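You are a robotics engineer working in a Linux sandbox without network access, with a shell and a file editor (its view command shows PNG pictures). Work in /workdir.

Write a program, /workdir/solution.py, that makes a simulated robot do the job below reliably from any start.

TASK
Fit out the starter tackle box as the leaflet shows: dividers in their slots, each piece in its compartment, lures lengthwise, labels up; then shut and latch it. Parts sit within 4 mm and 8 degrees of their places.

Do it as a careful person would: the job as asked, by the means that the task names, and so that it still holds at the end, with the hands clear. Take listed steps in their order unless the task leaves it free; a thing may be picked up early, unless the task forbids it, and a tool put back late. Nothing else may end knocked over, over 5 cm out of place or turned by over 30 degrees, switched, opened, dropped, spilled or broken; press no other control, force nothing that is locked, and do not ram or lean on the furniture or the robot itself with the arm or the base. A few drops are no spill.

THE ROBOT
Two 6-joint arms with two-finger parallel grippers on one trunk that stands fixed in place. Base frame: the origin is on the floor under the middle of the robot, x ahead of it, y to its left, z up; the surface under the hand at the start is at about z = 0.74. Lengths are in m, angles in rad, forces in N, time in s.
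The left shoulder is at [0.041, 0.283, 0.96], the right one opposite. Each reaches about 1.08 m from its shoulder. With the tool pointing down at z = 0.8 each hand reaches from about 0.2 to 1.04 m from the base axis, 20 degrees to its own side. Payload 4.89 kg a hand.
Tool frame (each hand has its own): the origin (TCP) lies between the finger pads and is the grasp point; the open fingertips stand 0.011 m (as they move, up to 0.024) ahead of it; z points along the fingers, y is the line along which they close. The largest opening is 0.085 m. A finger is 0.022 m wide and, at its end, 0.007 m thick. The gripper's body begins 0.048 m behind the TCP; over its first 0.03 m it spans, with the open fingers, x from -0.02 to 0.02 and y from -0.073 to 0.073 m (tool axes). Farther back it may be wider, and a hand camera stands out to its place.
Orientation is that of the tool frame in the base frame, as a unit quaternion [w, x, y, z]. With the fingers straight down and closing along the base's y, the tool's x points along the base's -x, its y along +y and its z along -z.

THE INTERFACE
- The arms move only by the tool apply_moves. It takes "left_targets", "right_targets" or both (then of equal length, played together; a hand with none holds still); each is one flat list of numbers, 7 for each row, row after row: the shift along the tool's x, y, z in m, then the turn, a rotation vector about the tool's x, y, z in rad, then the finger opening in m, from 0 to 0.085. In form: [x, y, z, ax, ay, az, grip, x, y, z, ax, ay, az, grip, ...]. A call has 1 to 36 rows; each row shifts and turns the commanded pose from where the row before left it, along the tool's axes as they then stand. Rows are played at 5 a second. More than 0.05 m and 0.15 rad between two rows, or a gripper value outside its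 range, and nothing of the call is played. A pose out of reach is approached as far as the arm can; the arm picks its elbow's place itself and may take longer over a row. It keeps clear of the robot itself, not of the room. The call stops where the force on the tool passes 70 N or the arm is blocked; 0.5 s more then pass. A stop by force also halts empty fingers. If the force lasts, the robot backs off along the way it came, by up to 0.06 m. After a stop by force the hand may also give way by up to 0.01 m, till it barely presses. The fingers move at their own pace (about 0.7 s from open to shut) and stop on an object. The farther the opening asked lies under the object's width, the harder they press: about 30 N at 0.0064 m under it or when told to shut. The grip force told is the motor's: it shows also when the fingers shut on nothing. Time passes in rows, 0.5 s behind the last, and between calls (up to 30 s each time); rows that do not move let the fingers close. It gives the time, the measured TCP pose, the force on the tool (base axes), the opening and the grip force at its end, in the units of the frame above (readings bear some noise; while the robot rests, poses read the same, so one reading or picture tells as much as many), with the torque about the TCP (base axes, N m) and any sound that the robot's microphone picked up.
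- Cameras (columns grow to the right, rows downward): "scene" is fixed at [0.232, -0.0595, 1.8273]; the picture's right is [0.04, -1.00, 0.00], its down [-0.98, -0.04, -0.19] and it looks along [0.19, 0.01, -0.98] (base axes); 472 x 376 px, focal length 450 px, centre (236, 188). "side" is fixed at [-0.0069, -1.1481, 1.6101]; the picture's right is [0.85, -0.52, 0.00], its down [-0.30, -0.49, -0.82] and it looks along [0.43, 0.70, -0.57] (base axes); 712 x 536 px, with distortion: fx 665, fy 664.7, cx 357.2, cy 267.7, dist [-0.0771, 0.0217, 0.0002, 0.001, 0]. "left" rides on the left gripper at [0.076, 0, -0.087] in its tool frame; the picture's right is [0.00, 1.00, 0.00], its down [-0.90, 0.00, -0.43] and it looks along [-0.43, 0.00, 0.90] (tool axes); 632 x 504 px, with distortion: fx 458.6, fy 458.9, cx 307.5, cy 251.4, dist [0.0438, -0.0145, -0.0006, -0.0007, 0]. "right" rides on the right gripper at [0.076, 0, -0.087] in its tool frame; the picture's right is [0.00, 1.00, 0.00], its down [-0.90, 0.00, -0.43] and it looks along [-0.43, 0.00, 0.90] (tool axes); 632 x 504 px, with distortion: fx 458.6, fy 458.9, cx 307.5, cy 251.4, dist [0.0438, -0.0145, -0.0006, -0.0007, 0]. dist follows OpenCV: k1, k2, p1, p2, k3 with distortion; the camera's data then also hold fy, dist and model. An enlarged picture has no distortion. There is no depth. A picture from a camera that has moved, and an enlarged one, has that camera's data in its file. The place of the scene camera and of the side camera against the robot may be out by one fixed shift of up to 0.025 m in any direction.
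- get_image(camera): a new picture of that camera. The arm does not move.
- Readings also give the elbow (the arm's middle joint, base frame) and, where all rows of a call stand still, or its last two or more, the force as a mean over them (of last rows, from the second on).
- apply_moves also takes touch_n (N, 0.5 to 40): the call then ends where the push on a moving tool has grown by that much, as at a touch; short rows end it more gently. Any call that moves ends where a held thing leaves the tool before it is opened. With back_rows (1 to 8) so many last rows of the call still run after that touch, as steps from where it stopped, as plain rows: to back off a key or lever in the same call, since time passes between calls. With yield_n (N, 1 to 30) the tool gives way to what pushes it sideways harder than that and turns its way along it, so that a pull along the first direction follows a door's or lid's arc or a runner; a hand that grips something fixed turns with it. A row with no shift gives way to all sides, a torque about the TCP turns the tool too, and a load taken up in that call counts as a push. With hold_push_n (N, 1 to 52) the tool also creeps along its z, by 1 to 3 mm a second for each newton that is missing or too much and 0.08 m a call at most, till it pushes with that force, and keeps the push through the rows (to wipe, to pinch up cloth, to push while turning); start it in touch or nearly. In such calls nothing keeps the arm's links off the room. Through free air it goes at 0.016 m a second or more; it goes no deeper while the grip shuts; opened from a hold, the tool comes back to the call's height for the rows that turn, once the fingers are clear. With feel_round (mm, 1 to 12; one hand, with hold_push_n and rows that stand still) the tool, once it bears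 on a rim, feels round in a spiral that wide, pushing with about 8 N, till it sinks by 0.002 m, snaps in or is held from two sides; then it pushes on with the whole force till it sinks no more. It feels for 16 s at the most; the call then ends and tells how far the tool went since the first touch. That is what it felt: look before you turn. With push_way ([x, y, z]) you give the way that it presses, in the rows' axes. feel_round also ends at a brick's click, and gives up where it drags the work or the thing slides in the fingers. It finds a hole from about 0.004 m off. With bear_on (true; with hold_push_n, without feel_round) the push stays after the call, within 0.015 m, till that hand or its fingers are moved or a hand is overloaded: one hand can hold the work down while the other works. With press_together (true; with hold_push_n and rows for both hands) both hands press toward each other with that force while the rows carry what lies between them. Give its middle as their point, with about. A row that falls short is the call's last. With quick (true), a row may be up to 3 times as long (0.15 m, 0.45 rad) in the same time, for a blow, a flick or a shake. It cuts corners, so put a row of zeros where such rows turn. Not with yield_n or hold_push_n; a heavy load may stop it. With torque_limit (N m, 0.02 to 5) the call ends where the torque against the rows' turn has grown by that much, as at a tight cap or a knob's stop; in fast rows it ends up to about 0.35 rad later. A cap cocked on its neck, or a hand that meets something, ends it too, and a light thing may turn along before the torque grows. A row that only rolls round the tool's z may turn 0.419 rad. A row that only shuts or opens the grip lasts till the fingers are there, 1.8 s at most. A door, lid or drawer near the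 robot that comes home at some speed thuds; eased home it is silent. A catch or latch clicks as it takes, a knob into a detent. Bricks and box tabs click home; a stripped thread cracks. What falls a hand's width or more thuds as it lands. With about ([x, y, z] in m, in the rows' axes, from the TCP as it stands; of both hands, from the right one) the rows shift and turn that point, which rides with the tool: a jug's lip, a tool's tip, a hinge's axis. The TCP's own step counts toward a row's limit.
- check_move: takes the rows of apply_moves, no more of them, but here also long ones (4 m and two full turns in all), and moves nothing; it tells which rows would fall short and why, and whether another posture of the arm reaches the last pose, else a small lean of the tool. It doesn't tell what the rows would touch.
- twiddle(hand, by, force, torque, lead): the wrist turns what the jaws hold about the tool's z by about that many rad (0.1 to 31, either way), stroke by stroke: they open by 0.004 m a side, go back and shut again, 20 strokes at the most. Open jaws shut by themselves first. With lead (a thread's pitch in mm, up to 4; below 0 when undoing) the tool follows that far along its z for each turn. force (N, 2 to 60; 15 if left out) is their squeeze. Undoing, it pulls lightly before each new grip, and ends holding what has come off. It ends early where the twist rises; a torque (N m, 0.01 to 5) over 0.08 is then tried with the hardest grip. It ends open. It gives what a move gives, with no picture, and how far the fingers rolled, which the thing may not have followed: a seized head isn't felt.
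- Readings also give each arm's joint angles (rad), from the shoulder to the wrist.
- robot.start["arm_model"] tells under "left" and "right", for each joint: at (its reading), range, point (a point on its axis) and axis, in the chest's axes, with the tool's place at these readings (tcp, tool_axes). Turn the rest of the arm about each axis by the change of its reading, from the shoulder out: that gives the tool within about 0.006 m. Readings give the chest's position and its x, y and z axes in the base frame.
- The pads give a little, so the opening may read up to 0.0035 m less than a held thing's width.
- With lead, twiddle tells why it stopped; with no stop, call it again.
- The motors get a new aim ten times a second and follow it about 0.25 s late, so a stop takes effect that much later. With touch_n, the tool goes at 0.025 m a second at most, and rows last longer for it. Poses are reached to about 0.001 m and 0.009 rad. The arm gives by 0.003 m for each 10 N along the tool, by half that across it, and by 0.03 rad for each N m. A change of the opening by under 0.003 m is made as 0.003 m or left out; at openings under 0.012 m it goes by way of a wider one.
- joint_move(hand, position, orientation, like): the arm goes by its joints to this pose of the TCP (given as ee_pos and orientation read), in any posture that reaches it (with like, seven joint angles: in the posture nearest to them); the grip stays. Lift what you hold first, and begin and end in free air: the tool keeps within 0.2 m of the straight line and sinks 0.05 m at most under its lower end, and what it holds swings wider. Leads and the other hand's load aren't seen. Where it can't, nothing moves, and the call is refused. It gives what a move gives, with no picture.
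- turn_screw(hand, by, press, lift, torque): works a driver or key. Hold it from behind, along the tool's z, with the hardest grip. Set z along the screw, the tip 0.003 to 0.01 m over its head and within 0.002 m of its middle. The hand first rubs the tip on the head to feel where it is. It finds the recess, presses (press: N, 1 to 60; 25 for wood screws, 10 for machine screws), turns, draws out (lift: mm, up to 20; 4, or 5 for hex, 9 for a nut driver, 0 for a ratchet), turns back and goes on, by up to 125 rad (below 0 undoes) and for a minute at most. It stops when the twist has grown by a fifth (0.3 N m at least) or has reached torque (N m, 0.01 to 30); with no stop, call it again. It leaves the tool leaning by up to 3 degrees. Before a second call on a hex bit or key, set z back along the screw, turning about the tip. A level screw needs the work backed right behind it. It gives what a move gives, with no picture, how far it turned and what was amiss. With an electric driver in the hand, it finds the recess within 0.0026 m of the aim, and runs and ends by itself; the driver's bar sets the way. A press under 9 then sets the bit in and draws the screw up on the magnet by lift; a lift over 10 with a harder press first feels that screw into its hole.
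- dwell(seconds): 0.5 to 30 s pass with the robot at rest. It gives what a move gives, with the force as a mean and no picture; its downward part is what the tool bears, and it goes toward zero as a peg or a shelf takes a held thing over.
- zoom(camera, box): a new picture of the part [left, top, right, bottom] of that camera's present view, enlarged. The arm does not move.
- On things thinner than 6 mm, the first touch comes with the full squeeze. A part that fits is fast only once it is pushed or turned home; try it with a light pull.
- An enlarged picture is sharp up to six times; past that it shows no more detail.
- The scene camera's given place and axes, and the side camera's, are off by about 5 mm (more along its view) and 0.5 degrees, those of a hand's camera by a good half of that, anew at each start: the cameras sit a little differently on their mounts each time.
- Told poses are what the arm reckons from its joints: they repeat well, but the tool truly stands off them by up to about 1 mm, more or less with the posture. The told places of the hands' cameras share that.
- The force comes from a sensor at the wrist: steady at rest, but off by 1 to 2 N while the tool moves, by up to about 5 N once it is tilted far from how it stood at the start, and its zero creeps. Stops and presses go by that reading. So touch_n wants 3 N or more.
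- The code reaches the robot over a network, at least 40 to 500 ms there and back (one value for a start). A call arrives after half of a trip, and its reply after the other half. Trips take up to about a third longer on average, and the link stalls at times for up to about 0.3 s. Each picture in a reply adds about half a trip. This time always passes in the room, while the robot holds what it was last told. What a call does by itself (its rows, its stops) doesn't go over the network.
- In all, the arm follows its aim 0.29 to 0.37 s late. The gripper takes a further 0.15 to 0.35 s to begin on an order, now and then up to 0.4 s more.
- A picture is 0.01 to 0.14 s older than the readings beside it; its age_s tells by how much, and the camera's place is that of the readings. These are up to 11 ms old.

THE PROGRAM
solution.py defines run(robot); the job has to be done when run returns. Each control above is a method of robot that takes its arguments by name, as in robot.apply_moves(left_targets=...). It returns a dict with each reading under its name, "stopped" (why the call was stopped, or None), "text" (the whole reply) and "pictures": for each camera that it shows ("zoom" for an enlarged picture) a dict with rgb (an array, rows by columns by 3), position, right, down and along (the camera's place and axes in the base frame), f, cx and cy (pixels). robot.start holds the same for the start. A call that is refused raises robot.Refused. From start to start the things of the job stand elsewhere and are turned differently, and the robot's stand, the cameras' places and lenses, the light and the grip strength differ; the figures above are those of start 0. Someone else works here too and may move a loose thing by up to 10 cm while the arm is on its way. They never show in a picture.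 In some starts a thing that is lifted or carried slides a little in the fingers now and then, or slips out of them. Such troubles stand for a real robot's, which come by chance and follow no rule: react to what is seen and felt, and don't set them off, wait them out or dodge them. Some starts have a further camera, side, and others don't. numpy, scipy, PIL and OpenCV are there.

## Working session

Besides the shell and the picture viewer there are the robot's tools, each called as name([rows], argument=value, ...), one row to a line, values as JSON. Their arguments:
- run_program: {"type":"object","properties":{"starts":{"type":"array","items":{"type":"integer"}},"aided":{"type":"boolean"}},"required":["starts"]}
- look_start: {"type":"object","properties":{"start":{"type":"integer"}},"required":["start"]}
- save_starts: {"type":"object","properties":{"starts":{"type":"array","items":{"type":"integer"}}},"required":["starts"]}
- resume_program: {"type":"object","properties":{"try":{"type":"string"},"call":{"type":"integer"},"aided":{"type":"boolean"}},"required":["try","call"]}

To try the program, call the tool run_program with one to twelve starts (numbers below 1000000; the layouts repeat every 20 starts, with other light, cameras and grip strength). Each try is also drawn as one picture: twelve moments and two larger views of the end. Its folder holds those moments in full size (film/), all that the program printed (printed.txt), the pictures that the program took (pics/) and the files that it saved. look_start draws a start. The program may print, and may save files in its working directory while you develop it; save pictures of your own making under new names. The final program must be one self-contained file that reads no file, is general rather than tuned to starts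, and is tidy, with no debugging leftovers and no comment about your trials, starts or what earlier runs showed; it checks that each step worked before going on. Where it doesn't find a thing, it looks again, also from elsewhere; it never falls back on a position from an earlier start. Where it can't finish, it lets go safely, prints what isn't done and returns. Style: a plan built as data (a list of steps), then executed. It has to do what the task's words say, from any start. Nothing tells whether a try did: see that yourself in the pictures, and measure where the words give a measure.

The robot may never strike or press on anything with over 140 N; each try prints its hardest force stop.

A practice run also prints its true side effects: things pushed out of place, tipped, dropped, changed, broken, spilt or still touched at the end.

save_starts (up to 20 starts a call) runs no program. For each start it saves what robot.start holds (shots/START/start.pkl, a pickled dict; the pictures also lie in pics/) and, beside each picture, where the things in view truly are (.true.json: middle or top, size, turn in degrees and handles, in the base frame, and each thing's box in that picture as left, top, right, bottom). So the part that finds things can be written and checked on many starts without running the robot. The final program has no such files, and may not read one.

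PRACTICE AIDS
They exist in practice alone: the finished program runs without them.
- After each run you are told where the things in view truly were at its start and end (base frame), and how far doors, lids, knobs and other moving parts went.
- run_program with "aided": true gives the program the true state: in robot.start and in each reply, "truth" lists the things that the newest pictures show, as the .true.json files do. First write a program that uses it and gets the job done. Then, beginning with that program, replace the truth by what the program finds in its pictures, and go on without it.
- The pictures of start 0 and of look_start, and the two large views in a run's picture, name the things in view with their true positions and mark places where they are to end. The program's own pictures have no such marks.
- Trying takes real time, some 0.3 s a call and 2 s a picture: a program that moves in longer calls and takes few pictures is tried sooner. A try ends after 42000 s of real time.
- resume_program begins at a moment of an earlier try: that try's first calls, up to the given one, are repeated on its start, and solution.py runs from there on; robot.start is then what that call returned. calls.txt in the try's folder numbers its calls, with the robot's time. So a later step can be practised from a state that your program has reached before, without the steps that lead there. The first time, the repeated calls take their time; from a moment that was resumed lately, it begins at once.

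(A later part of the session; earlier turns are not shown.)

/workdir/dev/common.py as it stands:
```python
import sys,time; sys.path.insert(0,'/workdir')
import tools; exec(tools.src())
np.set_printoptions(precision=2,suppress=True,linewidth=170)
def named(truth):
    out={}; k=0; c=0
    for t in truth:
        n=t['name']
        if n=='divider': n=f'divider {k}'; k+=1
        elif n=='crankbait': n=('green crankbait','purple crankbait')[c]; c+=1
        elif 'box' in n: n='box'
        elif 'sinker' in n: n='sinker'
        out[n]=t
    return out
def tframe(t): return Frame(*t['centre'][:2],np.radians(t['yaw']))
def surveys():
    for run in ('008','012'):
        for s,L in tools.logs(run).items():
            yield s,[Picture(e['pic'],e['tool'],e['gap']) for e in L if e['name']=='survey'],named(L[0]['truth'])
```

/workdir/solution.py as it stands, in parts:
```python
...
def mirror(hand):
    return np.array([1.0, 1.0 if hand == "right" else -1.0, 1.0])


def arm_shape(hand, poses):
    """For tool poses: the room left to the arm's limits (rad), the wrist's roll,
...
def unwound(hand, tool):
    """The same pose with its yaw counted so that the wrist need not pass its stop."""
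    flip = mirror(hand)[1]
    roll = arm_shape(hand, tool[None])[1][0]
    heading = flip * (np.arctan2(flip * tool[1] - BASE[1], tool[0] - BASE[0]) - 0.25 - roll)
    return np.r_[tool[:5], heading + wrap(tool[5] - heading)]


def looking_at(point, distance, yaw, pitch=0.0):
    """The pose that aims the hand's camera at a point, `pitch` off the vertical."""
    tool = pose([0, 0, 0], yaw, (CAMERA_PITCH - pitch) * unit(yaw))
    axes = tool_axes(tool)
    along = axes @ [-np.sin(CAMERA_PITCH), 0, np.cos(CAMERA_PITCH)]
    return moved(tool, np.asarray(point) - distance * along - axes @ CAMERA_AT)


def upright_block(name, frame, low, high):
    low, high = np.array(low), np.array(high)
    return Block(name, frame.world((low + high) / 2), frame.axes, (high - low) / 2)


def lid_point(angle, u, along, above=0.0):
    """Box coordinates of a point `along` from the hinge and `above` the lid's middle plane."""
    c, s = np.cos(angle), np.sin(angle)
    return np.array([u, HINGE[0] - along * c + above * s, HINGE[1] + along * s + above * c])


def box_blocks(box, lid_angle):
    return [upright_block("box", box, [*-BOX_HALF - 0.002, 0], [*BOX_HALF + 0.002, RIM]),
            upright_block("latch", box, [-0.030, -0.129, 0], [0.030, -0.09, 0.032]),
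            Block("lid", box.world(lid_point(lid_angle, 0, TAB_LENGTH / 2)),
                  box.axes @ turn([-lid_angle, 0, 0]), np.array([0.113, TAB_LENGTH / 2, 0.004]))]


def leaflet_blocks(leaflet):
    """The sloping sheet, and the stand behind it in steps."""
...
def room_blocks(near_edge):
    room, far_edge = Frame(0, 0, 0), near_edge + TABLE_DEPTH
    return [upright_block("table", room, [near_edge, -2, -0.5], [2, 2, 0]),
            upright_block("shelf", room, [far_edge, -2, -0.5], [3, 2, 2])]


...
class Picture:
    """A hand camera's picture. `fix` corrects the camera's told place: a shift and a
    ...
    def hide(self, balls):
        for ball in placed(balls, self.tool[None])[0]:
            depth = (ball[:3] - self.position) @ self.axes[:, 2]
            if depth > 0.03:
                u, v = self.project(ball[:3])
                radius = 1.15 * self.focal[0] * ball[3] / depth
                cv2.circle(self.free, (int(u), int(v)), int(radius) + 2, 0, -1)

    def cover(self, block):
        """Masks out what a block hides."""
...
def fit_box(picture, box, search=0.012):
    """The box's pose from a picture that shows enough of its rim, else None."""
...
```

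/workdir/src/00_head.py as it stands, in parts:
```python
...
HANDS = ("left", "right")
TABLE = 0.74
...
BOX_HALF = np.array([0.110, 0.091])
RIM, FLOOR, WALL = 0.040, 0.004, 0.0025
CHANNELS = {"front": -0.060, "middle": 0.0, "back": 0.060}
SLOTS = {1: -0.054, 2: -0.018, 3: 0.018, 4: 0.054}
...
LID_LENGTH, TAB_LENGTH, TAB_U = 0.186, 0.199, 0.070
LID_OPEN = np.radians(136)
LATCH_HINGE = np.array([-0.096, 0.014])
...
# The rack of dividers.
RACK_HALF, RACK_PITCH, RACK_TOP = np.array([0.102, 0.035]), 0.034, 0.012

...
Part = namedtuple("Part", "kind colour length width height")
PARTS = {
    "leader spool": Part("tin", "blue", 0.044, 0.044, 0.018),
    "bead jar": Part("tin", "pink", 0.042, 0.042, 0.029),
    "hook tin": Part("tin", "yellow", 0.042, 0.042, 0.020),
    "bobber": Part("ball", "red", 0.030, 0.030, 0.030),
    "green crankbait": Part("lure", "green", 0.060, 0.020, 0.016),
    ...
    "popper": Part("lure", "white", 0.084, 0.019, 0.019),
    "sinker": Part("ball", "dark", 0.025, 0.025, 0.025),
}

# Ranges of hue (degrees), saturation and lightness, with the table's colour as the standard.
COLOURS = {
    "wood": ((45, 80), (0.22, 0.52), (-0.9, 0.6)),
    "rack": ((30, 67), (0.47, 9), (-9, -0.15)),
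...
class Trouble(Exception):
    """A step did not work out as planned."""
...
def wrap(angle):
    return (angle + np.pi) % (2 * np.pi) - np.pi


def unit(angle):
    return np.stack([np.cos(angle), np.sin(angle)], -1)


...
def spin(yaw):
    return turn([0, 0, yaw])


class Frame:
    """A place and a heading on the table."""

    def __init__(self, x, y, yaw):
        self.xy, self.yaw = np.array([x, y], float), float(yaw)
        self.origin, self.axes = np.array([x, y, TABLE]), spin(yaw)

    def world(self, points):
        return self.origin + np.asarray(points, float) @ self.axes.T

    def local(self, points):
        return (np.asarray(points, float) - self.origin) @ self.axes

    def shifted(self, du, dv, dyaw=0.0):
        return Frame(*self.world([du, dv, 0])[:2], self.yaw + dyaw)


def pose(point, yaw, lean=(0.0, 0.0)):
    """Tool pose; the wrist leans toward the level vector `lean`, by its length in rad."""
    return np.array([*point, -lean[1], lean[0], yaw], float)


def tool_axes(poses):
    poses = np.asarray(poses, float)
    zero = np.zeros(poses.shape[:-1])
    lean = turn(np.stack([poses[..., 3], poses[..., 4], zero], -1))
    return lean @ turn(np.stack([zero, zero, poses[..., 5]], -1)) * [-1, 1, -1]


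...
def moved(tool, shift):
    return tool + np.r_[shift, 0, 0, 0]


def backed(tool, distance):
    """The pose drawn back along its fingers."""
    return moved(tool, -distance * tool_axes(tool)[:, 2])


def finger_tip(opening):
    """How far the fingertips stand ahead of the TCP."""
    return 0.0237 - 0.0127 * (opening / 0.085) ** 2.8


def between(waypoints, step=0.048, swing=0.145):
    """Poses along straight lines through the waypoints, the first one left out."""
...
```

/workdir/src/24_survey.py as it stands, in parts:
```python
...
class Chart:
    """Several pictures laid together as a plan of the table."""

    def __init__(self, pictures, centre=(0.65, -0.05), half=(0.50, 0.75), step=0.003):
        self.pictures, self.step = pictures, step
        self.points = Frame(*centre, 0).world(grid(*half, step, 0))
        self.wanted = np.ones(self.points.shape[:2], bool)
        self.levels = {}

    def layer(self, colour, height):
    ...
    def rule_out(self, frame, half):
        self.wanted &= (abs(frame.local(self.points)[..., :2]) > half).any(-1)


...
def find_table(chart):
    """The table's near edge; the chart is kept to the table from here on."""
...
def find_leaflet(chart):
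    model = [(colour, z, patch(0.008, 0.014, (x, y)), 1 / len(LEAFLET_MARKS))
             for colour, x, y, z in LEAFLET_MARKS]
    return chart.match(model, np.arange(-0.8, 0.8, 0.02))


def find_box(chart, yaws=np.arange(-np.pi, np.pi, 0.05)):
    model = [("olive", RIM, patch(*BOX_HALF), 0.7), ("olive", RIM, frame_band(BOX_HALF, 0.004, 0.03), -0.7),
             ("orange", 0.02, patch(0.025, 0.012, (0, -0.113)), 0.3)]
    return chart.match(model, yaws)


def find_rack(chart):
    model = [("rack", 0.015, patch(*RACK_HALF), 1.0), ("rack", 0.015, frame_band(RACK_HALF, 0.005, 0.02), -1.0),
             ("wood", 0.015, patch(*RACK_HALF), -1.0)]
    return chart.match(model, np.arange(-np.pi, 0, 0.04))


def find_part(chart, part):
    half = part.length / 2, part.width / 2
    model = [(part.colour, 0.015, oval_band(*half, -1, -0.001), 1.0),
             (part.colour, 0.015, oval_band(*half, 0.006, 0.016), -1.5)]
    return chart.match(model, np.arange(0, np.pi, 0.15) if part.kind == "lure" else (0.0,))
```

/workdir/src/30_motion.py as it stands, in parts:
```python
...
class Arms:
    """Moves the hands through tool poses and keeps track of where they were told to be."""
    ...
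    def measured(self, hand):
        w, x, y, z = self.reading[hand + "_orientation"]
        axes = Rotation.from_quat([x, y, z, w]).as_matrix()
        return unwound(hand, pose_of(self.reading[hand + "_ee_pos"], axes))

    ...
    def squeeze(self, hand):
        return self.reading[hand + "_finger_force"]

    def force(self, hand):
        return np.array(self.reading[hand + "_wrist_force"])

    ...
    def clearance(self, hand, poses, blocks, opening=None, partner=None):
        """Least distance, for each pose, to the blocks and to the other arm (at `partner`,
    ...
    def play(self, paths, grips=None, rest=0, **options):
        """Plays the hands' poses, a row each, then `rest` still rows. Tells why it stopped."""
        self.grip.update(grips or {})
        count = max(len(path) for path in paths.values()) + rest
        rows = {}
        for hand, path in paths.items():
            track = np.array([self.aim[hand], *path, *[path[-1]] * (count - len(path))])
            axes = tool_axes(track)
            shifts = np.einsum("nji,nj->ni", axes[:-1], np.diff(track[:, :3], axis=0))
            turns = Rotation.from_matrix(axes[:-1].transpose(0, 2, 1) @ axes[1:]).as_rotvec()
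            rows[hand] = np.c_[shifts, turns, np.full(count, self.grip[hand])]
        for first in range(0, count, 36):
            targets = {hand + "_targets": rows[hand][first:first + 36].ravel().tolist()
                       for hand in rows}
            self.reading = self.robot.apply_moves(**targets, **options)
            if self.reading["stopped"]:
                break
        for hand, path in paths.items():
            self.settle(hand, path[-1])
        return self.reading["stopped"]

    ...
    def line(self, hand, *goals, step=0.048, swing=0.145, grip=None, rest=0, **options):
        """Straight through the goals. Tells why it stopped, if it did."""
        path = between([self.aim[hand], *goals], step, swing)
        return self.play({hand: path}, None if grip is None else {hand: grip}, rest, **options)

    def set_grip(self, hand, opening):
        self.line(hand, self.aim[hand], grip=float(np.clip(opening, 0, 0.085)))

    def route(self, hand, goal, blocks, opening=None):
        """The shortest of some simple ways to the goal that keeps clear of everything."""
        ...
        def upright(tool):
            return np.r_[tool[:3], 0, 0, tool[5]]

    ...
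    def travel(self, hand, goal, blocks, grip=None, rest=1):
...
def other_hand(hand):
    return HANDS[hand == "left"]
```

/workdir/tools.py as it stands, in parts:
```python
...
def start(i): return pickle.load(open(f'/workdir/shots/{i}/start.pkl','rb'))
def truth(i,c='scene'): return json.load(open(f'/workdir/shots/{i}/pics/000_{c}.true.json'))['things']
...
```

```bash
cd /workdir
python3 - <<'E'
s=open('src/00_head.py').read()
s=s.replace('''    """A place and a heading on the table."""

    def __init__(self, x, y, yaw):
        self.xy, self.yaw = np.array([x, y], float), float(yaw)
        self.origin, self.axes = np.array([x, y, TABLE]), spin(yaw)
''','''    """A place and a heading on the table, or on something `level` above it."""

    def __init__(self, x, y, yaw, level=0.0):
        self.xy, self.yaw, self.level = np.array([x, y], float), float(yaw), level
        self.origin, self.axes = np.array([x, y, TABLE + level]), spin(yaw)
''').replace('''    def shifted(self, du, dv, dyaw=0.0):
        return Frame(*self.world([du, dv, 0])[:2], self.yaw + dyaw)
''','''    def shifted(self, du, dv, dyaw=0.0, up=0.0):
        return Frame(*self.world([du, dv, 0])[:2], self.yaw + dyaw, self.level + up)
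''').replace('''    "sinker": Part("ball", "dark", 0.025, 0.025, 0.025),
}
''','''    "sinker": Part("ball", "dark", 0.025, 0.025, 0.025),
}
DIVIDER = Part("divider", "orange", 0.057, 0.002, 0.035)
DIVIDERS = [f"divider {number}" for number in range(1, 7)]
PARTS.update(dict.fromkeys(DIVIDERS, DIVIDER))
''').replace("RACK_HALF, RACK_PITCH, RACK_TOP = np.array([0.102, 0.035]), 0.034, 0.012","RACK_HALF, RACK_PITCH, RACK_TOP, RACK_FLOOR = np.array([0.102, 0.035]), 0.034, 0.012, 0.005")
open('src/00_head.py','w').write(s)
s=open('src/30_motion.py').read()
s=s.replace('''        """Plays the hands' poses, a row each, then `rest` still rows. Tells why it stopped."""
        self.grip.update(grips or {})
''','''        """Plays the hands' poses, a row each, then `rest` still rows. A grip is one opening
        or one for each pose. Tells why it stopped, if it did."""
''').replace('''            rows[hand] = np.c_[shifts, turns, np.full(count, self.grip[hand])]
''','''            openings = np.atleast_1d((grips or {}).get(hand, self.grip[hand]))
            self.grip[hand] = float(openings[-1])
            rows[hand] = np.c_[shifts, turns, np.pad(openings, (0, count - len(openings)), "edge")]
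''')
open('src/30_motion.py','w').write(s)
E
cat > src/35_poses.py <<'E'
# ---------------------------------------------------------------- where the hands go

Fork = namedtuple("Fork", "hand side flip low high")
Grasp = namedtuple("Grasp", "hand turn lean place_turn fork lid")

HOVER = 0.07
PARK = {hand: pose(np.array([0.40, -0.47, 1.10]) * mirror(hand), 0) for hand in HANDS}
# Views of the table: x, y for the left hand, y for the right hand, and lean.
SURVEY = ((0.44, 0.36, -0.40, 0.33), (0.60, 0.36, -0.40, 0.15),
          (0.60, 0.12, -0.17, 0.15), (0.44, 0.12, -0.17, 0.33))
SURVEY_HEIGHT = 1.20
# How far the wrist may lean toward the latch and toward the hinge while it guides the lid.
FORK_LEANS = ((-0.78, 0.3), (-0.78, 0.0), (-0.65, 0.0), (-0.65, -0.15), (-0.5, -0.15),
              (-0.4, -0.3), (-0.2, 0.0), (0.0, 0.0))


def tip_height(part):
    """How far over a part's foot the fingertips hold it. The fingers do not fit
    into a compartment beside a tin, so tins are held by their top."""
    return {"divider": 0.020, "tin": part.height - 0.006, "ball": part.height / 2 - 0.005,
            "lure": 0.003}[part.kind]


def open_width(part):
    return part.width + (0.018 if part.kind == "divider" else 0.016)


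def grasp_pose(part, frame, lean=0.0):
    """The tool pose that holds a part across the frame's y, leaning along its x."""
    height = max(tip_height(part), 0.002 + 0.011 * abs(lean))
    tool = pose(frame.world([0, 0, height]), frame.yaw, lean * unit(frame.yaw))
    return backed(tool, finger_tip(part.width))


def release_pose(part, frame, lean=0.0):
    """The lowest pose at which the fingers can let a part go at its place in the box."""
    over_rim = RIM + 0.0015 + 0.011 * abs(lean) - FLOOR - tip_height(part)
    return moved(grasp_pose(part, frame, lean), [0, 0, over_rim if part.kind == "tin" else 0])


def load_shape(part, lean=0.0):
    """Balls in the tool frame that cover a held part."""
    radius = part.height / 2 if part.kind != "tin" else 0.012
    reach = np.maximum(np.array([part.length, part.width]) / 2 - 0.7 * radius, 0)
    points = np.array([[x, y, part.height / 2] for x in np.linspace(-1, 1, 5) * reach[0]
                       for y in np.unique(np.linspace(-1, 1, 3) * reach[1])])
    frame = Frame(0, 0, 0)
    tool = grasp_pose(part, frame, lean)
    return np.c_[(frame.world(points) - tool[:3]) @ tool_axes(tool), np.full(len(points), radius)]


def part_block(name, frame):
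    half = np.array([PARTS[name].length, PARTS[name].width]) / 2
    return upright_block(name, frame, [*-half, 0], [*half, PARTS[name].height])


def fork_track(box, fork, angles):
    """Poses and openings that keep a tab of the lid loosely between the fingers."""
    poses, openings = [], []
    for angle in angles:
        lean = np.clip(angle - np.pi / 2, fork.low, fork.high)
        slant = min(abs(angle - np.pi / 2 - lean), 1.0)
        openings.append(max(0.016, 0.014 * np.tan(slant) + 0.003 / np.cos(slant) + 0.004))
        tab = lid_point(angle, fork.side * TAB_U, TAB_LENGTH - 0.005 / np.cos(slant))
        tool = pose(box.world(tab), box.yaw + fork.flip * np.pi, lean * unit(box.yaw + np.pi / 2))
        poses.append(backed(tool, finger_tip(openings[-1]) - 0.007))
    poses = np.array(poses)
    poses[:, 5] = unwound(fork.hand, poses[0])[5]
    return poses, np.array(openings)


def flap_track(box, hand, u, quarter):
    """Poses in which the shut fingers roll the latch's flap from open to upright."""
    angles = np.radians(np.arange(10, 91, 5))
    cos, sin = np.cos(angles), np.sin(angles)
    outmost = np.maximum(0.032 * cos + 0.0015 * sin, 0.029 * cos + 0.0075 * sin)
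    heights = np.minimum(LATCH_HINGE[1] + 0.032 * sin - 0.0135, 0.034) + finger_tip(0)
    poses = np.array([pose(box.world([u, LATCH_HINGE[0] - out - 0.0125, z]), box.yaw + quarter * np.pi / 2)
                      for out, z in zip(outmost, heights)])
    poses[:, 5] = unwound(hand, poses[0])[5]
    return poses


def backing_pose(box, hand, flip):
    """The open fingers stand behind the box's back wall."""
    point = box.world([0, BOX_HALF[1] + 0.012, 0.022 + finger_tip(0.07)])
    return unwound(hand, pose(point, box.yaw + np.pi / 2 + flip * np.pi))


E
cat > src/40_job.py <<'E'
# ---------------------------------------------------------------- the job

class Bench:
    """What is known of the table, and the ways of looking at it."""

    def __init__(self, robot):
        self.robot, self.arms = robot, Arms(robot)
        self.fix = {hand: np.zeros(6) for hand in HANDS}
        self.wood = dict.fromkeys(HANDS)
        self.table = self.leaflet = self.box = self.rack = None
        self.lid = LID_OPEN
        self.seen = {}
        self.places = {}

    def blocks(self, *left_out, lid=None):
        """Everything that the arms have to keep clear of."""
        blocks = room_blocks(self.table[0].xy[0] - self.table[1][0])
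        blocks += box_blocks(self.box, self.lid if lid is None else lid)
        if self.leaflet:
            blocks += leaflet_blocks(self.leaflet)
        if self.rack:
            blocks.append(upright_block("rack", self.rack, [*-RACK_HALF, 0], [*RACK_HALF, RACK_TOP]))
        blocks += [part_block(name, frame) for name, frame in self.seen.items()
                   if not self.in_box(frame)]
        return [block for block in blocks if block.name not in left_out]

    def in_box(self, frame):
        return bool((abs(self.box.local(frame.origin)[:2]) < BOX_HALF).all())

    def place(self, name):
        u, v, yaw = self.places[name]
        return self.box.shifted(u, v, yaw, FLOOR)

    def picture(self, hand, hide_load=True):
        data = self.robot.get_image(camera=hand)["pictures"][hand]
        load = self.arms.load[hand] if hide_load else np.zeros((0, 4))
        picture = Picture(data, self.arms.measured(hand), self.arms.gap(hand), self.fix[hand], load,
                          self.wood[hand])
        self.wood[hand] = picture.table
        return picture

    def go(self, hand, goal, *left_out, grip=None, rest=2):
        self.arms.travel(hand, goal, self.blocks(*left_out), grip, rest)

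    def park(self, hand):
        if np.linalg.norm((self.arms.aim[hand] - PARK[hand])[:3]) > 0.02:
            self.go(hand, PARK[hand], rest=0)

    def first_clear(self, hand, poses, *left_out):
        """The first of the poses that the hand can get to, if any."""
        blocks = self.blocks(*left_out)
        return next((tool for tool in poses if self.arms.clearance(hand, tool, blocks)[0] > 0.005
                     and self.arms.route(hand, tool, blocks)), None)

    def survey_pictures(self):
        arms, pictures = self.arms, []
        for x, *sides, lean in SURVEY:
            paths = {}
            for hand, y in zip(HANDS, sides):
                goal = unwound(hand, pose([x, y, SURVEY_HEIGHT], 0, (lean, 0)))
                risen = moved(arms.aim[hand], [0, 0, SURVEY_HEIGHT - arms.aim[hand][2]])
                paths[hand] = between([arms.aim[hand], risen, goal])
            arms.play(paths, rest=1)
            pictures += [self.picture(hand) for hand in HANDS]
        return pictures

    def chart(self, pictures, **extent):
        """A plan of the table top, without what the leaflet and the lid hide."""
        hiding = [block for block in self.blocks() if block.name in ("leaflet", "lid", "latch")]
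        for picture, block in product(pictures, hiding):
            picture.cover(block._replace(half=block.half + 0.006))
        chart = Chart(pictures, **extent)
        chart.wanted = (abs(self.table[0].local(chart.points)[..., :2]) < self.table[1] - 0.01).all(-1)
        return chart

    def survey(self):
        pictures = self.survey_pictures()
        chart = Chart(pictures, step=0.004)
        self.table = find_table(chart)
        leaflet, score = find_leaflet(chart)
        self.leaflet = leaflet if score > 0.3 else None
        self.box, score = find_box(chart)
        if score < 0.5:
            raise Trouble("the box is not in sight")
        self.note(self.chart(pictures))

    def note(self, chart):
        """Notes the parts that the chart shows and that have no known place yet."""
        if self.rack is None:
            rack, score = find_rack(chart)
            if score > 0.2:
                self.rack = rack
                self.seen.update({name: rack.shifted((k - 2.5) * RACK_PITCH, 0, np.pi / 2, RACK_FLOOR)
                                  for k, name in enumerate(DIVIDERS)})
        for name, part in PARTS.items():
            if name not in self.seen and part is not DIVIDER:
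                frame, score = find_part(chart, part)
                if score > 0.3:
                    self.seen[name] = frame
            if name in self.seen:
                chart.rule_out(self.seen[name], np.array([part.length, part.width]) / 2 + 0.008)

    def calibrate(self, hand):
        self.park(other_hand(hand))
        views = [pose(self.box.world([*-0.02 * unit(yaw), 0.15]), self.box.yaw + yaw)
                 for yaw in np.arange(4) * np.pi / 2]
        views = sorted((unwound(hand, view) for view in views), key=lambda view: view[5])
        views.insert(2, moved(views[1], [0, 0, 0.11]))
        pictures = []
        for view in views:
            view = self.first_clear(hand, [view, moved(view, [0, 0, 0.04])])
            if view is not None:
                self.go(hand, view, grip=0.085)
                pictures.append(self.picture(hand))
        fix, box, agreeing = calibrate(pictures, self.box)
        if agreeing < 0.7:
            raise Trouble(f"the {hand} camera's views of the box do not agree")
        self.fix[hand], self.box = fix, box

    def follow_box(self, picture):
        """Updates the box's pose from a picture; tells how far off it was."""
        box = fit_box(picture, self.box)
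        if box is None:
            return np.inf
        shift = np.linalg.norm(box.xy - self.box.xy) + 0.1 * abs(box.yaw - self.box.yaw)
        self.box = box
        return shift

    def look_at_box(self, hand):
        """Finds the box anew from above."""
        for height in (0.17, 0.30, 0.40):
            yaws = self.arms.aim[hand][5] + np.array([0, 0.8, -0.8, 1.6, -1.6, 3.1])
            view = self.first_clear(hand, [looking_at(self.box.origin, height + 0.09, yaw, 0.3) for yaw in yaws])
            if view is not None:
                self.go(hand, view)
                picture = self.picture(hand)
                if self.follow_box(picture) < 0.012 and height < 0.2:
                    return picture
        raise Trouble("the box is not in sight")


class Job(Bench):
    """The steps of the job."""

    def __init__(self, robot):
        super().__init__(robot)
        self.fork = None

    # ------------------------------------------------------------ the lid

    def forks(self, hands, angle):
        """The ways of guiding the lid to an angle, best first."""
        blocks, found = self.blocks("lid", "box", "latch"), []
        for rank, (low, high) in enumerate(FORK_LEANS):
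            for hand, side, flip in product(hands, (-1, 1), (0, 1)):
                fork = Fork(hand, side, flip, low, high)
                poses, _ = fork_track(self.box, fork, np.linspace(LID_OPEN, angle, 9))
                poses = np.r_[[backed(poses[0], 0.05)], poses, [backed(poses[-1], 0.03)]]
                gap = self.arms.clearance(hand, poses, blocks, 0.03, PARK[other_hand(hand)]).min()
                if gap > 0.003:
                    found.append((min(gap, 0.02) * 50 - 0.4 * rank, fork))
        return [fork for _, fork in sorted(found, key=lambda entry: -entry[0])]

    def take_lid(self, fork):
        self.park(other_hand(fork.hand))
        self.look_at_box(fork.hand)
        (tool,), (opening,) = fork_track(self.box, fork, [self.lid])
        self.go(fork.hand, backed(tool, 0.045), grip=opening, rest=0)
        tool[5] = self.arms.aim[fork.hand][5]
        self.fork = fork
        if self.arms.line(fork.hand, tool, step=0.005, touch_n=4):
            self.leave_lid()
            raise Trouble("the fingers met the lid")

    def swing_lid(self, angle):
        hand = self.fork.hand
        angles = np.linspace(self.lid, angle, int(abs(angle - self.lid) / 0.07) + 2)[1:]
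        angles = np.r_[angles, np.linspace(angles[-1], angle, 2)]
        if angle < 0.1:
            angles = np.r_[angles[angles > 0.2], np.linspace(0.2, angle, 8)]
        poses, openings = fork_track(self.box, self.fork, angles)
        poses[:, 5] = self.arms.aim[hand][5] + wrap(poses[:, 5] - self.arms.aim[hand][5])
        stopped = self.arms.play({hand: poses}, {hand: openings})
        self.lid = angle
        if stopped:
            raise Trouble("the lid did not swing freely")

    def leave_lid(self):
        hand, self.fork = self.fork.hand, None
        self.arms.line(hand, backed(self.arms.aim[hand], 0.045), step=0.012)

    def lay_lid_back(self):
        if self.fork:
            hand = self.fork.hand
            self.park(other_hand(hand))
            self.swing_lid(LID_OPEN)
            self.leave_lid()
            self.park(hand)

    # ------------------------------------------------------------ picking

    def grasp_gap(self, hand, name, frame, lean, lid=None, partner=None):
        """How clear the hand is on its way down to a part."""
        part = PARTS[name]
        tool = grasp_pose(part, frame, lean)
        poses = np.array([moved(tool, [0, 0, rise]) for rise in (0, 0.035, HOVER)])
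        blocks = self.blocks(name, "table", *(("rack",) if part is DIVIDER else ()),
                             *(("box",) if self.in_box(frame) else ()), lid=lid)
        partner = PARK[other_hand(hand)] if partner is None else partner
        gap = self.arms.clearance(hand, poses, blocks, open_width(part), partner).min()
        return min(gap, 0.02 * arm_shape(hand, poses)[0].min() / 0.15)

    def release_gap(self, hand, name, turn_by, lean):
        tool = release_pose(PARTS[name], self.place(name).shifted(0, 0, turn_by), lean)
        poses = np.array([moved(tool, [0, 0, rise]) for rise in (0, 0.05, 0.11)])
        gap = self.arms.clearance(hand, poses, self.blocks(name, "table", "box", "latch", lid=LID_OPEN),
                                  PARTS[name].width + 0.008, PARK[other_hand(hand)]).min()
        return min(gap, 0.02 * arm_shape(hand, poses)[0].min() / 0.15)

    def choose_grasp(self, name, hands=HANDS):
        """The best way to take a part to its place; the other hand holds the lid away if it must."""
        part, frame = PARTS[name], self.seen[name]
        all_round = np.arange(12) * np.pi / 6
        turns = all_round if part.kind in ("tin", "ball") else (0, np.pi)
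        place_turns = {"tin": all_round, "ball": (-np.pi / 2, np.pi / 2)}.get(part.kind, (0, np.pi))
        options = []
        for hand, lean in product(hands, (0, 0.2, -0.2, 0.35, -0.35)):
            ends = {turn_by: self.release_gap(hand, name, turn_by, lean) for turn_by in place_turns}
            for turn_by in turns:
                end = turn_by if part.kind == "lure" else max(ends, key=ends.get)
                if ends[end] > 0.002:
                    options.append((Grasp(hand, turn_by, lean, end, None, None), ends[end]))

        def best_of(grasps):
            rated = []
            for grasp, end_gap in grasps:
                partner = grasp.fork and fork_track(self.box, grasp.fork, [grasp.lid])[0][0]
                gap = self.grasp_gap(grasp.hand, name, frame.shifted(0, 0, grasp.turn), grasp.lean,
                                     grasp.lid, partner)
                if gap > 0.004:
                    rated.append((min(gap, 0.02) + min(end_gap, 0.02) - 0.07 * abs(grasp.lean), grasp))
            return max(rated, key=lambda entry: entry[0])[1] if rated else None

        best = best_of(options)
        for angle in np.radians([60, 45, 30]):
            if best is None:
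                forks = {hand: self.forks([other_hand(hand)], angle)[:4] for hand in hands}
                best = best_of((grasp._replace(fork=fork, lid=angle), end_gap)
                               for grasp, end_gap in options for fork in forks[grasp.hand])
        if best is None:
            raise Trouble(f"no hand can take the {name} to its place")
        return best

    def locate(self, hand, name):
        """Updates a part's pose from a close picture; tells how far off it was."""
        raise NotImplementedError

    def pick(self, name):
        arms, part = self.arms, PARTS[name]
        grasp = self.choose_grasp(name)
        hand = grasp.hand
        if grasp.fork:
            self.take_lid(grasp.fork)
            self.swing_lid(grasp.lid)
        else:
            self.park(other_hand(hand))

        def over(rise):
            tool = grasp_pose(part, self.seen[name].shifted(0, 0, grasp.turn), grasp.lean)
            return unwound(hand, moved(tool, [0, 0, rise]))

        self.go(hand, over(HOVER), grip=open_width(part))
        self.locate(hand, name)
        above = part.height - tip_height(part) + 0.006
        if part is DIVIDER:
            arms.line(hand, moved(over(0.06), spin(over(0)[5]) @ [0.03, 0.03, 0]), rest=2)
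            self.locate(hand, name)
            arms.line(hand, over(0.05), over(above), rest=2)
        else:
            arms.line(hand, over(above), rest=2)
        self.locate(hand, name)
        if arms.line(hand, over(above), over(0), step=0.005, touch_n=4) and arms.aim[hand][2] > over(0.002)[2]:
            arms.line(hand, over(HOVER))
            raise Trouble(f"the fingers met something beside the {name}")
        arms.set_grip(hand, part.width - 0.008)
        self.log('gripped', hand, name)
        arms.line(hand, over(0.025), step=0.008)
        arms.load[hand] = load_shape(part, grasp.lean)
        arms.line(hand, over(HOVER), step=0.02, rest=1)
        del self.seen[name]
        self.held(hand, name)
        self.lay_lid_back()
        return grasp

    def put(self, name, grasp):
        arms, part, hand = self.arms, PARTS[name], grasp.hand

        def over(rise):
            tool = release_pose(part, self.place(name).shifted(0, 0, grasp.place_turn), grasp.lean)
            return unwound(hand, moved(tool, [0, 0, rise]))

        above = RIM + 0.008 - FLOOR - (over(0) - grasp_pose(part, self.place(name), grasp.lean))[2]
        self.go(hand, over(above + 0.05))
        self.log('box %.1f' % (1e3 * self.follow_box(self.picture(hand))), hand, name)
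        self.held(hand, name)
        arms.line(hand, over(above), step=0.025, rest=2)
        self.log('box %.1f' % (1e3 * self.follow_box(self.picture(hand))), hand, name)
        stopped = arms.line(hand, over(above), over(-0.0005), step=0.004, touch_n=4)
        self.log('down %s %.1f' % (bool(stopped), 1e3 * (arms.measured(hand) - over(0))[2]), hand, name)
        arms.set_grip(hand, max(0.014, arms.gap(hand) + 0.007))
        arms.load[hand] = np.zeros((0, 4))
        arms.line(hand, over(0.03), step=0.01)
        arms.line(hand, over(above + 0.05), rest=2, grip=0.07)
        self.seen[name] = self.place(name)
        self.check(hand, name)

    def stow(self, name):
        self.put(name, self.pick(name))

    # ------------------------------------------------------------ shutting

    def shut_lid(self):
        forks = self.forks(HANDS, 0.0)
        if not forks:
            raise Trouble("no hand can guide the lid")
        self.take_lid(forks[0])
        self.swing_lid(0.01)
        self.leave_lid()

    def choose_latching(self):
        blocks, rated = self.blocks("box", "latch", "lid", "table"), []
        for hand, u, quarter, flip in product(HANDS, (0, -0.015, 0.015), range(4), (0, 1)):
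            track, backing = flap_track(self.box, hand, u, quarter), backing_pose(self.box, other_hand(hand), flip)
            pushed = np.r_[track[::4], [moved(track[0], -0.006 * self.box.axes[:, 1])]]
            gap = min(self.arms.clearance(hand, pushed, blocks, 0, backing).min(),
                      self.arms.clearance(other_hand(hand), backing, blocks, 0.07, track[-1]).min())
            rated.append((min(gap, 0.025) - 0.4 * abs(u), gap, hand, track, backing))
        _, gap, hand, track, backing = max(rated, key=lambda entry: entry[0])
        if gap < -0.005:
            raise Trouble("there is no room for both hands at the latch")
        return hand, track, backing

    def latch(self):
        arms, inward = self.arms, self.box.axes[:, 1]
        hand, track, backing = self.choose_latching()
        backer = other_hand(hand)
        self.park(hand)
        self.go(backer, moved(backing, 0.005 * inward + [0, 0, 0.04]), grip=0.07, rest=0)
        arms.line(backer, moved(backing, 0.005 * inward), backing, step=0.005, touch_n=4)
        self.go(hand, moved(track[0], -0.005 * inward + [0, 0, 0.06]), grip=0.0, rest=0)
        arms.line(hand, moved(track[0], -0.005 * inward), step=0.005, touch_n=4)
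        arms.line(hand, moved(track[0], 0.010 * inward), step=0.001, touch_n=3)
        offset = (arms.aim[hand] - track[0])[:3] @ inward
        track[:, :3] += (offset + 0.002) * inward
        arms.line(hand, *track[:14], step=0.004, rest=1)
        arms.line(hand, moved(arms.aim[hand], -0.006 * inward), moved(track[-1], -0.012 * inward))
        arms.line(hand, moved(track[-1], -0.002 * inward), step=0.003, rest=1)
        while "click" not in arms.reading["text"] and -arms.force(hand) @ inward < 55:
            arms.line(hand, moved(arms.aim[hand], 0.002 * inward), rest=1)
        self.log('latch %.1f %s' % (offset * 1e3, "click" in arms.reading["text"]), hand, '')
        arms.line(hand, moved(track[-1], -0.015 * inward), step=0.003)
        arms.line(hand, moved(arms.aim[hand], [0, 0, 0.06]))
        arms.line(backer, moved(backing, 0.005 * inward), moved(backing, 0.005 * inward + [0, 0, 0.06]))
        self.park(hand)
        self.park(backer)


E
cat > src/50_plan.py <<'E'
# ---------------------------------------------------------------- the plan

def slot(channel, number):
    return SLOTS[number], CHANNELS[channel], np.pi / 2


def compartment(channel, left, right):
    """The middle between two slots; 0 and 5 are the side walls."""
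    ends = {0: WALL - BOX_HALF[0] - 0.001, **SLOTS, 5: BOX_HALF[0] - WALL + 0.001}
    return (ends[left] + ends[right]) / 2, CHANNELS[channel], 0.0


PLACES = {
    "divider 1": slot("back", 1), "divider 2": slot("back", 4),
    "divider 3": slot("middle", 1), "divider 4": slot("middle", 3),
    "divider 5": slot("front", 2), "divider 6": slot("front", 4),
    "leader spool": compartment("back", 0, 1), "split shot tin": compartment("back", 4, 5),
    "bead jar": compartment("middle", 0, 1), "hook tin": compartment("front", 4, 5),
    "popper": compartment("back", 1, 4), "green crankbait": compartment("middle", 3, 5),
    "purple crankbait": compartment("front", 0, 2),
    "bobber": compartment("middle", 1, 3), "sinker": compartment("front", 2, 4),
}

PLAN = [("survey",), ("calibrate", "right"), ("calibrate", "left"),
        *[("stow", name) for name in PLACES],
        ("shut_lid",), ("latch",)]


E
cat > dev/a1.py <<'E'
import pickle, traceback
np.set_printoptions(precision=1,suppress=True,linewidth=170)
def named(truth):
    out={}; k=1; c=0
    for t in truth:
        n=t['name']
        if n=='divider': n=f'divider {k}'; k+=1
        elif n=='crankbait': n=('green crankbait','purple crankbait')[c]; c+=1
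        elif n.endswith('tackle box'): n='box'
        elif 'sinker' in n: n='sinker'
        out[n]=t
    return out
def tframe(t): return Frame(*t['centre'][:2],np.radians(t['yaw']))
class Dev(Job):
    LOG=[]; tag=''
    def picture(self,hand,hide_load=True):
        r=self.robot.get_image(camera=hand); data=r['pictures'][hand]; self.truth=named(r['truth'])
        load=self.arms.load[hand] if hide_load else np.zeros((0,4))
        p=Picture(data,self.arms.measured(hand),self.arms.gap(hand),self.fix[hand],load,self.wood[hand]); self.wood[hand]=p.table
        d=dict(data); d['rgb']=cv2.imencode('.jpg',data['rgb'][...,::-1],[cv2.IMWRITE_JPEG_QUALITY,97,cv2.IMWRITE_JPEG_SAMPLING_FACTOR,cv2.IMWRITE_JPEG_SAMPLING_FACTOR_444])[1]
        import inspect
        self.LOG.append(dict(name=inspect.stack()[1].function,part=self.tag,hand=hand,pic=d,truth=r['truth'],tool=p.tool,gap=self.arms.gap(hand),fix=self.fix[hand],load=self.arms.load[hand],wood=p.table,time=self.arms.reading['time'],lid=self.lid,box=self.box and (*self.box.xy,self.box.yaw)))
        return p
    def log(self,what,hand,name):
        print('  %.0f'%self.arms.reading['time'],what,'gap %.1f sq %.0f'%(self.arms.gap(hand)*1e3,self.arms.squeeze(hand)),self.arms.force(hand))
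    def tf(self,name):
        t=self.truth[name]; f=tframe(t)
        return f.shifted(0,0,np.pi/2,RACK_FLOOR) if 'div' in name else f
    def locate(self,hand,name):
        self.picture(hand); f=self.tf(name); old=self.seen[name]; d=np.linalg.norm(f.xy-old.xy)
        if PARTS[name].kind in('tin','ball'): f=Frame(*f.xy,old.yaw)
        if d>.003: print('  MOVED',name,d)
        self.seen[name]=f
        if d>.02:
            self.arms.line(hand,moved(self.arms.aim[hand],[0,0,.06])); raise Trouble('moved')
    def held(self,hand,name):
        self.picture(hand,False); t=self.truth[name]; tool=self.arms.measured(hand)
        print('  held',(t['centre']-tool[:3])@tool_axes(tool)*1e3,'tilt',t['tilt'],'gap %.1f'%(self.arms.gap(hand)*1e3))
    def check(self,hand,name):
        self.follow_box(self.picture(hand)); t=self.truth[name]; B=tframe(self.truth['box']); u,v,y=self.places[name]
        print('RESULT',name,(B.local(t['centre'])-[u,v,0])*1e3,'yaw %.0f'%np.degrees(wrap(np.radians(t['yaw'])-B.yaw)),'tilt',t['tilt'],'boxerr',B.local(self.box.origin)[:2]*1e3)
    def choose_grasp(self,name,hands=HANDS):
        g=super().choose_grasp(name,hands); print(name,g.hand,'lean',g.lean,g.fork and (g.fork[1:],round(np.degrees(g.lid)))); return g
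def run(robot):
    job=Dev(robot); job.places=PLACES
    try:
        for step,*args in PLAN:
            job.tag=args[0] if args else step
            for attempt in range(3):
                try:
                    if step=='stow':
                        job.picture('left'); job.seen.update({n:job.tf(n) for n in PARTS if n in job.truth})
                    getattr(job,step)(*args); break
                except Trouble as e:
                    print('TROUBLE',step,args,e); job.lay_lid_back()
                    if any(len(l) for l in job.arms.load.values()): raise
    except Exception: traceback.print_exc()
    pickle.dump(job.LOG,open('log.pkl','wb'))
    print('\n'*3+'.'*1500)
E
cat src/*.py dev/a1.py > solution.py
cat > dev/t_plan.py <<'E'
exec(open('/workdir/dev/common.py').read())
import pickle
rooms=pickle.load(open('/workdir/dev/rooms.pkl','rb'))
class R: start=tools.start(0)
for s in rooms:
    T=named(tools.truth(s)); j=Job(R); j.places=PLACES; j.arms.aim=dict(PARK); e,l=rooms[s]
    j.table=(Frame(e+.345,0,0),np.array([.345,.6])); j.leaflet=Frame(*l); j.box=tframe(T['box'])
    for n in PARTS:
        j.seen[n]=tframe(T[f'divider {int(n[-1])-1}']).shifted(0,0,np.pi/2,RACK_FLOOR) if 'div' in n else tframe(T[n])
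    t=time.time(); print(s,end=': ')
    for n in PLACES:
        try:
            g=j.choose_grasp(n); print(g.hand[0]+('%+.2f'%g.lean if g.lean else '')+('F%.0f'%np.degrees(g.lid) if g.fork else ''),end=' ')
        except Trouble: print('XXX',end=' ')
        j.seen[n]=j.place(n)
    print(j.forks(HANDS,0)[0][:],end=' '); j.lid=0
    try: print(j.choose_latching()[0],end=' ')
    except Trouble: print('XXX')
    print('%.0fs'%(time.time()-t))
E
python3 dev/t_plan.py
```

```text
1: l l+0.20 lF60 lF60 lF60 lF60 l l l l XXX l l r r ('right', -1, 0, -0.78, 0.0) right 6s
2: l l l l l l l l l l XXX r r rF60 rF60 ('left', 1, 1, -0.78, 0.3) left 7s
3: l l l r l l l l l l XXX r r l r ('right', -1, 1, -0.78, 0.3) left 4s
4: l l l l l l l l r l XXX rF60 l l l ('right', -1, 1, -0.78, 0.3) left 4s
0: l l l l l l l l l l XXX l l rF60 r ('right', -1, 0, -0.78, 0.3) left 5s
5: l l l lF60 lF60 lF60 l-0.35 l l l XXX l l l r ('right', -1, 0, -0.78, 0.0) right 5s
6: l l l lF60 lF60 lF60 l l+0.20 lF60 l XXX r l l l ('left', -1, 0, -0.78, 0.3) right 7s
7: l l l+0.20 lF60 lF60 lF60 l l l l XXX r l l l ('left', -1, 0, -0.78, 0.3) right 5s
8: l l l l l l l l l l XXX l-0.20 l l r ('left', -1, 0, -0.5, -0.15) left 4s
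9: l r l l l l l r l+0.20 l XXX r r l r ('right', -1, 0, -0.78, 0.3) right 4s
```

```bash
cd /workdir && sed -i 's/for rise in (0, 0.05, 0.11)\])/for rise in (0.016 * (PARTS[name].kind == "lure"), 0.05, 0.11)])/; s/rated.append((min(gap, 0.02) + min(end_gap, 0.02) - 0.07 \* abs(grasp.lean), grasp))/own_side = -frame.xy[1] * mirror(grasp.hand)[1]\n                    rated.append((min(gap, 0.02) + min(end_gap, 0.02) - 0.07 * abs(grasp.lean)\n                                  + 0.01 * own_side, grasp))/' src/40_job.py && python3 dev/t_plan.py && cat src/*.py dev/a1.py > solution.py
```

```text
1: l l+0.20 lF60 lF60 lF60 lF60 l l l l r r r r r ('right', -1, 0, -0.78, 0.0) right 5s
2: l l l l l l l l r l r r r rF60 rF60 ('left', 1, 1, -0.78, 0.3) left 6s
3: l l l l l l l l l l r+0.35F60 r r r r ('right', -1, 1, -0.78, 0.3) left 4s
4: l l l l l l l l r l r rF60 l r l ('right', -1, 1, -0.78, 0.3) left 4s
0: l l l l l l l l l l r r r rF60 r ('right', -1, 0, -0.78, 0.3) left 5s
5: l l l lF60 lF60 lF60 l-0.35 r l l r r r r r ('right', -1, 0, -0.78, 0.0) right 5s
6: l l l lF60 lF60 lF60 l l+0.20 lF60 l r r l r r ('left', -1, 0, -0.78, 0.3) right 6s
7: l l l+0.20 lF60 lF60 lF60 l l l l r r r r r ('left', -1, 0, -0.78, 0.3) right 5s
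8: l l l l l l l l l l r l-0.20 r r r ('left', -1, 0, -0.5, -0.15) left 3s
9: l r l l l l l l l+0.20 l r r r r r ('right', -1, 0, -0.78, 0.3) right 3s
```

run_program(starts=[61], aided=true)

```text
start 61: the program ran to its end; ended at 732 s after 398 calls; force stops 0; side effects: none; picture: runs/015_start61/film.png
truly, at the start (base frame, m): starter tackle box middle [0.661, -0.011, 0.76], turned 4.0 degrees; divider middle [0.554, 0.315, 0.762], turned -58.0 degrees; divider middle [0.572, 0.286, 0.762], turned -58.0 degrees; divider middle [0.59, 0.257, 0.762], turned -58.0 degrees; divider middle [0.608, 0.228, 0.762], turned -58.0 degrees; divider middle [0.626, 0.2, 0.762], turned -58.0 degrees; divider middle [0.644, 0.171, 0.762], turned -58.0 degrees; leader spool middle [0.5, 0.012, 0.749], turned 80.0 degrees; popper middle [0.391, -0.331, 0.749], turned 132.0 degrees; split shot tin middle [0.377, 0.074, 0.75], turned -130.0 degrees; bead jar middle [0.322, 0.194, 0.754], turned 3.0 degrees; bobber middle [0.624, -0.285, 0.756], turned 32.0 degrees; crankbait middle [0.394, -0.024, 0.748], turned 174.0 degrees; crankbait middle [0.492, -0.069, 0.748], turned -112.0 degrees; cannonball sinker middle [0.528, -0.388, 0.753], turned 5.0 degrees; hook tin middle [0.427, 0.2, 0.75], turned 143.0 degrees
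truly, at the end (base frame, m): starter tackle box middle [0.657, -0.04, 0.76], turned 7.0 degrees; divider middle [0.595, 0.015, 0.761], turned 7.0 degrees; divider middle [0.572, 0.286, 0.762], turned -58.0 degrees; divider middle [0.602, -0.046, 0.761], turned 7.0 degrees; divider middle [0.674, -0.037, 0.761], turned 7.0 degrees; divider middle [0.646, -0.102, 0.761], turned -173.0 degrees; divider middle [0.719, -0.094, 0.761], turned -173.0 degrees; leader spool middle [0.565, 0.012, 0.753], turned 153.0 degrees; popper middle [0.648, 0.013, 0.753], turned 5.0 degrees; split shot tin middle [0.714, 0.028, 0.754], turned 102.0 degrees; bead jar middle [0.572, -0.045, 0.758], turned -114.0 degrees; bobber middle [0.639, -0.043, 0.76], turned 97.0 degrees; crankbait middle [0.717, -0.046, 0.752], turned 1.0 degrees; crankbait middle [0.601, -0.111, 0.752], turned 13.0 degrees; cannonball sinker middle [0.68, -0.097, 0.757], turned -83.0 degrees; hook tin middle [0.741, -0.092, 0.754], turned -114.0 degrees
 -0.5]
  held [ 0.3 -0.4 17.6] tilt 1 gap 27.2
  592 box inf gap 27.2 sq 24 [-0.6  0.2 -1. ]
  595 down True 22.7 gap 27.2 sq 24 [0.2 0.1 0.7]
RESULT purple crankbait [-1.5 -3.6 12. ] yaw 6 tilt 29 boxerr [-1.4  0. ]
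bobber right lean 0 None
  609 gripped gap 29.3 sq 18 [-0.4  0.1  0.1]
  held [ 1.4 -0.4 15.9] tilt 1 gap 29.3
  616 box 1.4 gap 29.3 sq 19 [-0.4  0.1 -1. ]
  held [ 1.8 -0.8 16.1] tilt 0 gap 29.3
  619 box 1.0 gap 29.3 sq 18 [-0.5  0.  -0.4]
  623 down False -0.0 gap 29.3 sq 19 [-0.4 -0.1 -0.4]
RESULT bobber [-0.2 -1.4 20. ] yaw 90 tilt 0 boxerr [-0.7  1.2]
sinker right lean 0 None
  639 gripped gap 24.8 sq 19 [-0.7 -0.1 -0.8]
  held [ 1.1 -0.8 17.1] tilt 1 gap 24.8
  646 box 1.2 gap 24.8 sq 20 [-1.1  0.3 -1.6]
  held [-0.2 -0.2 17.6] tilt 1 gap 24.8
  649 box 0.9 gap 24.8 sq 19 [-0.5  0.1 -1.4]
  654 down False -0.5 gap 24.8 sq 19 [-0.5  0.4 -0.9]
RESULT sinker [-1.1  0.3 17. ] yaw -90 tilt 0 boxerr [-0.5  0.4]
  718 latch -3.0 True gap 0.0 sq 19 [  1.3 -20.5  14.6]



............................................................................................................................................................................................................................................................................................................................................................................................................................................................................................................................................................................................................................................................................................................................................................................................................................................................................................................................................................................................................................................................................................................................................................................................................................................................................................................................................................................................................................................................................................................................................................
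```

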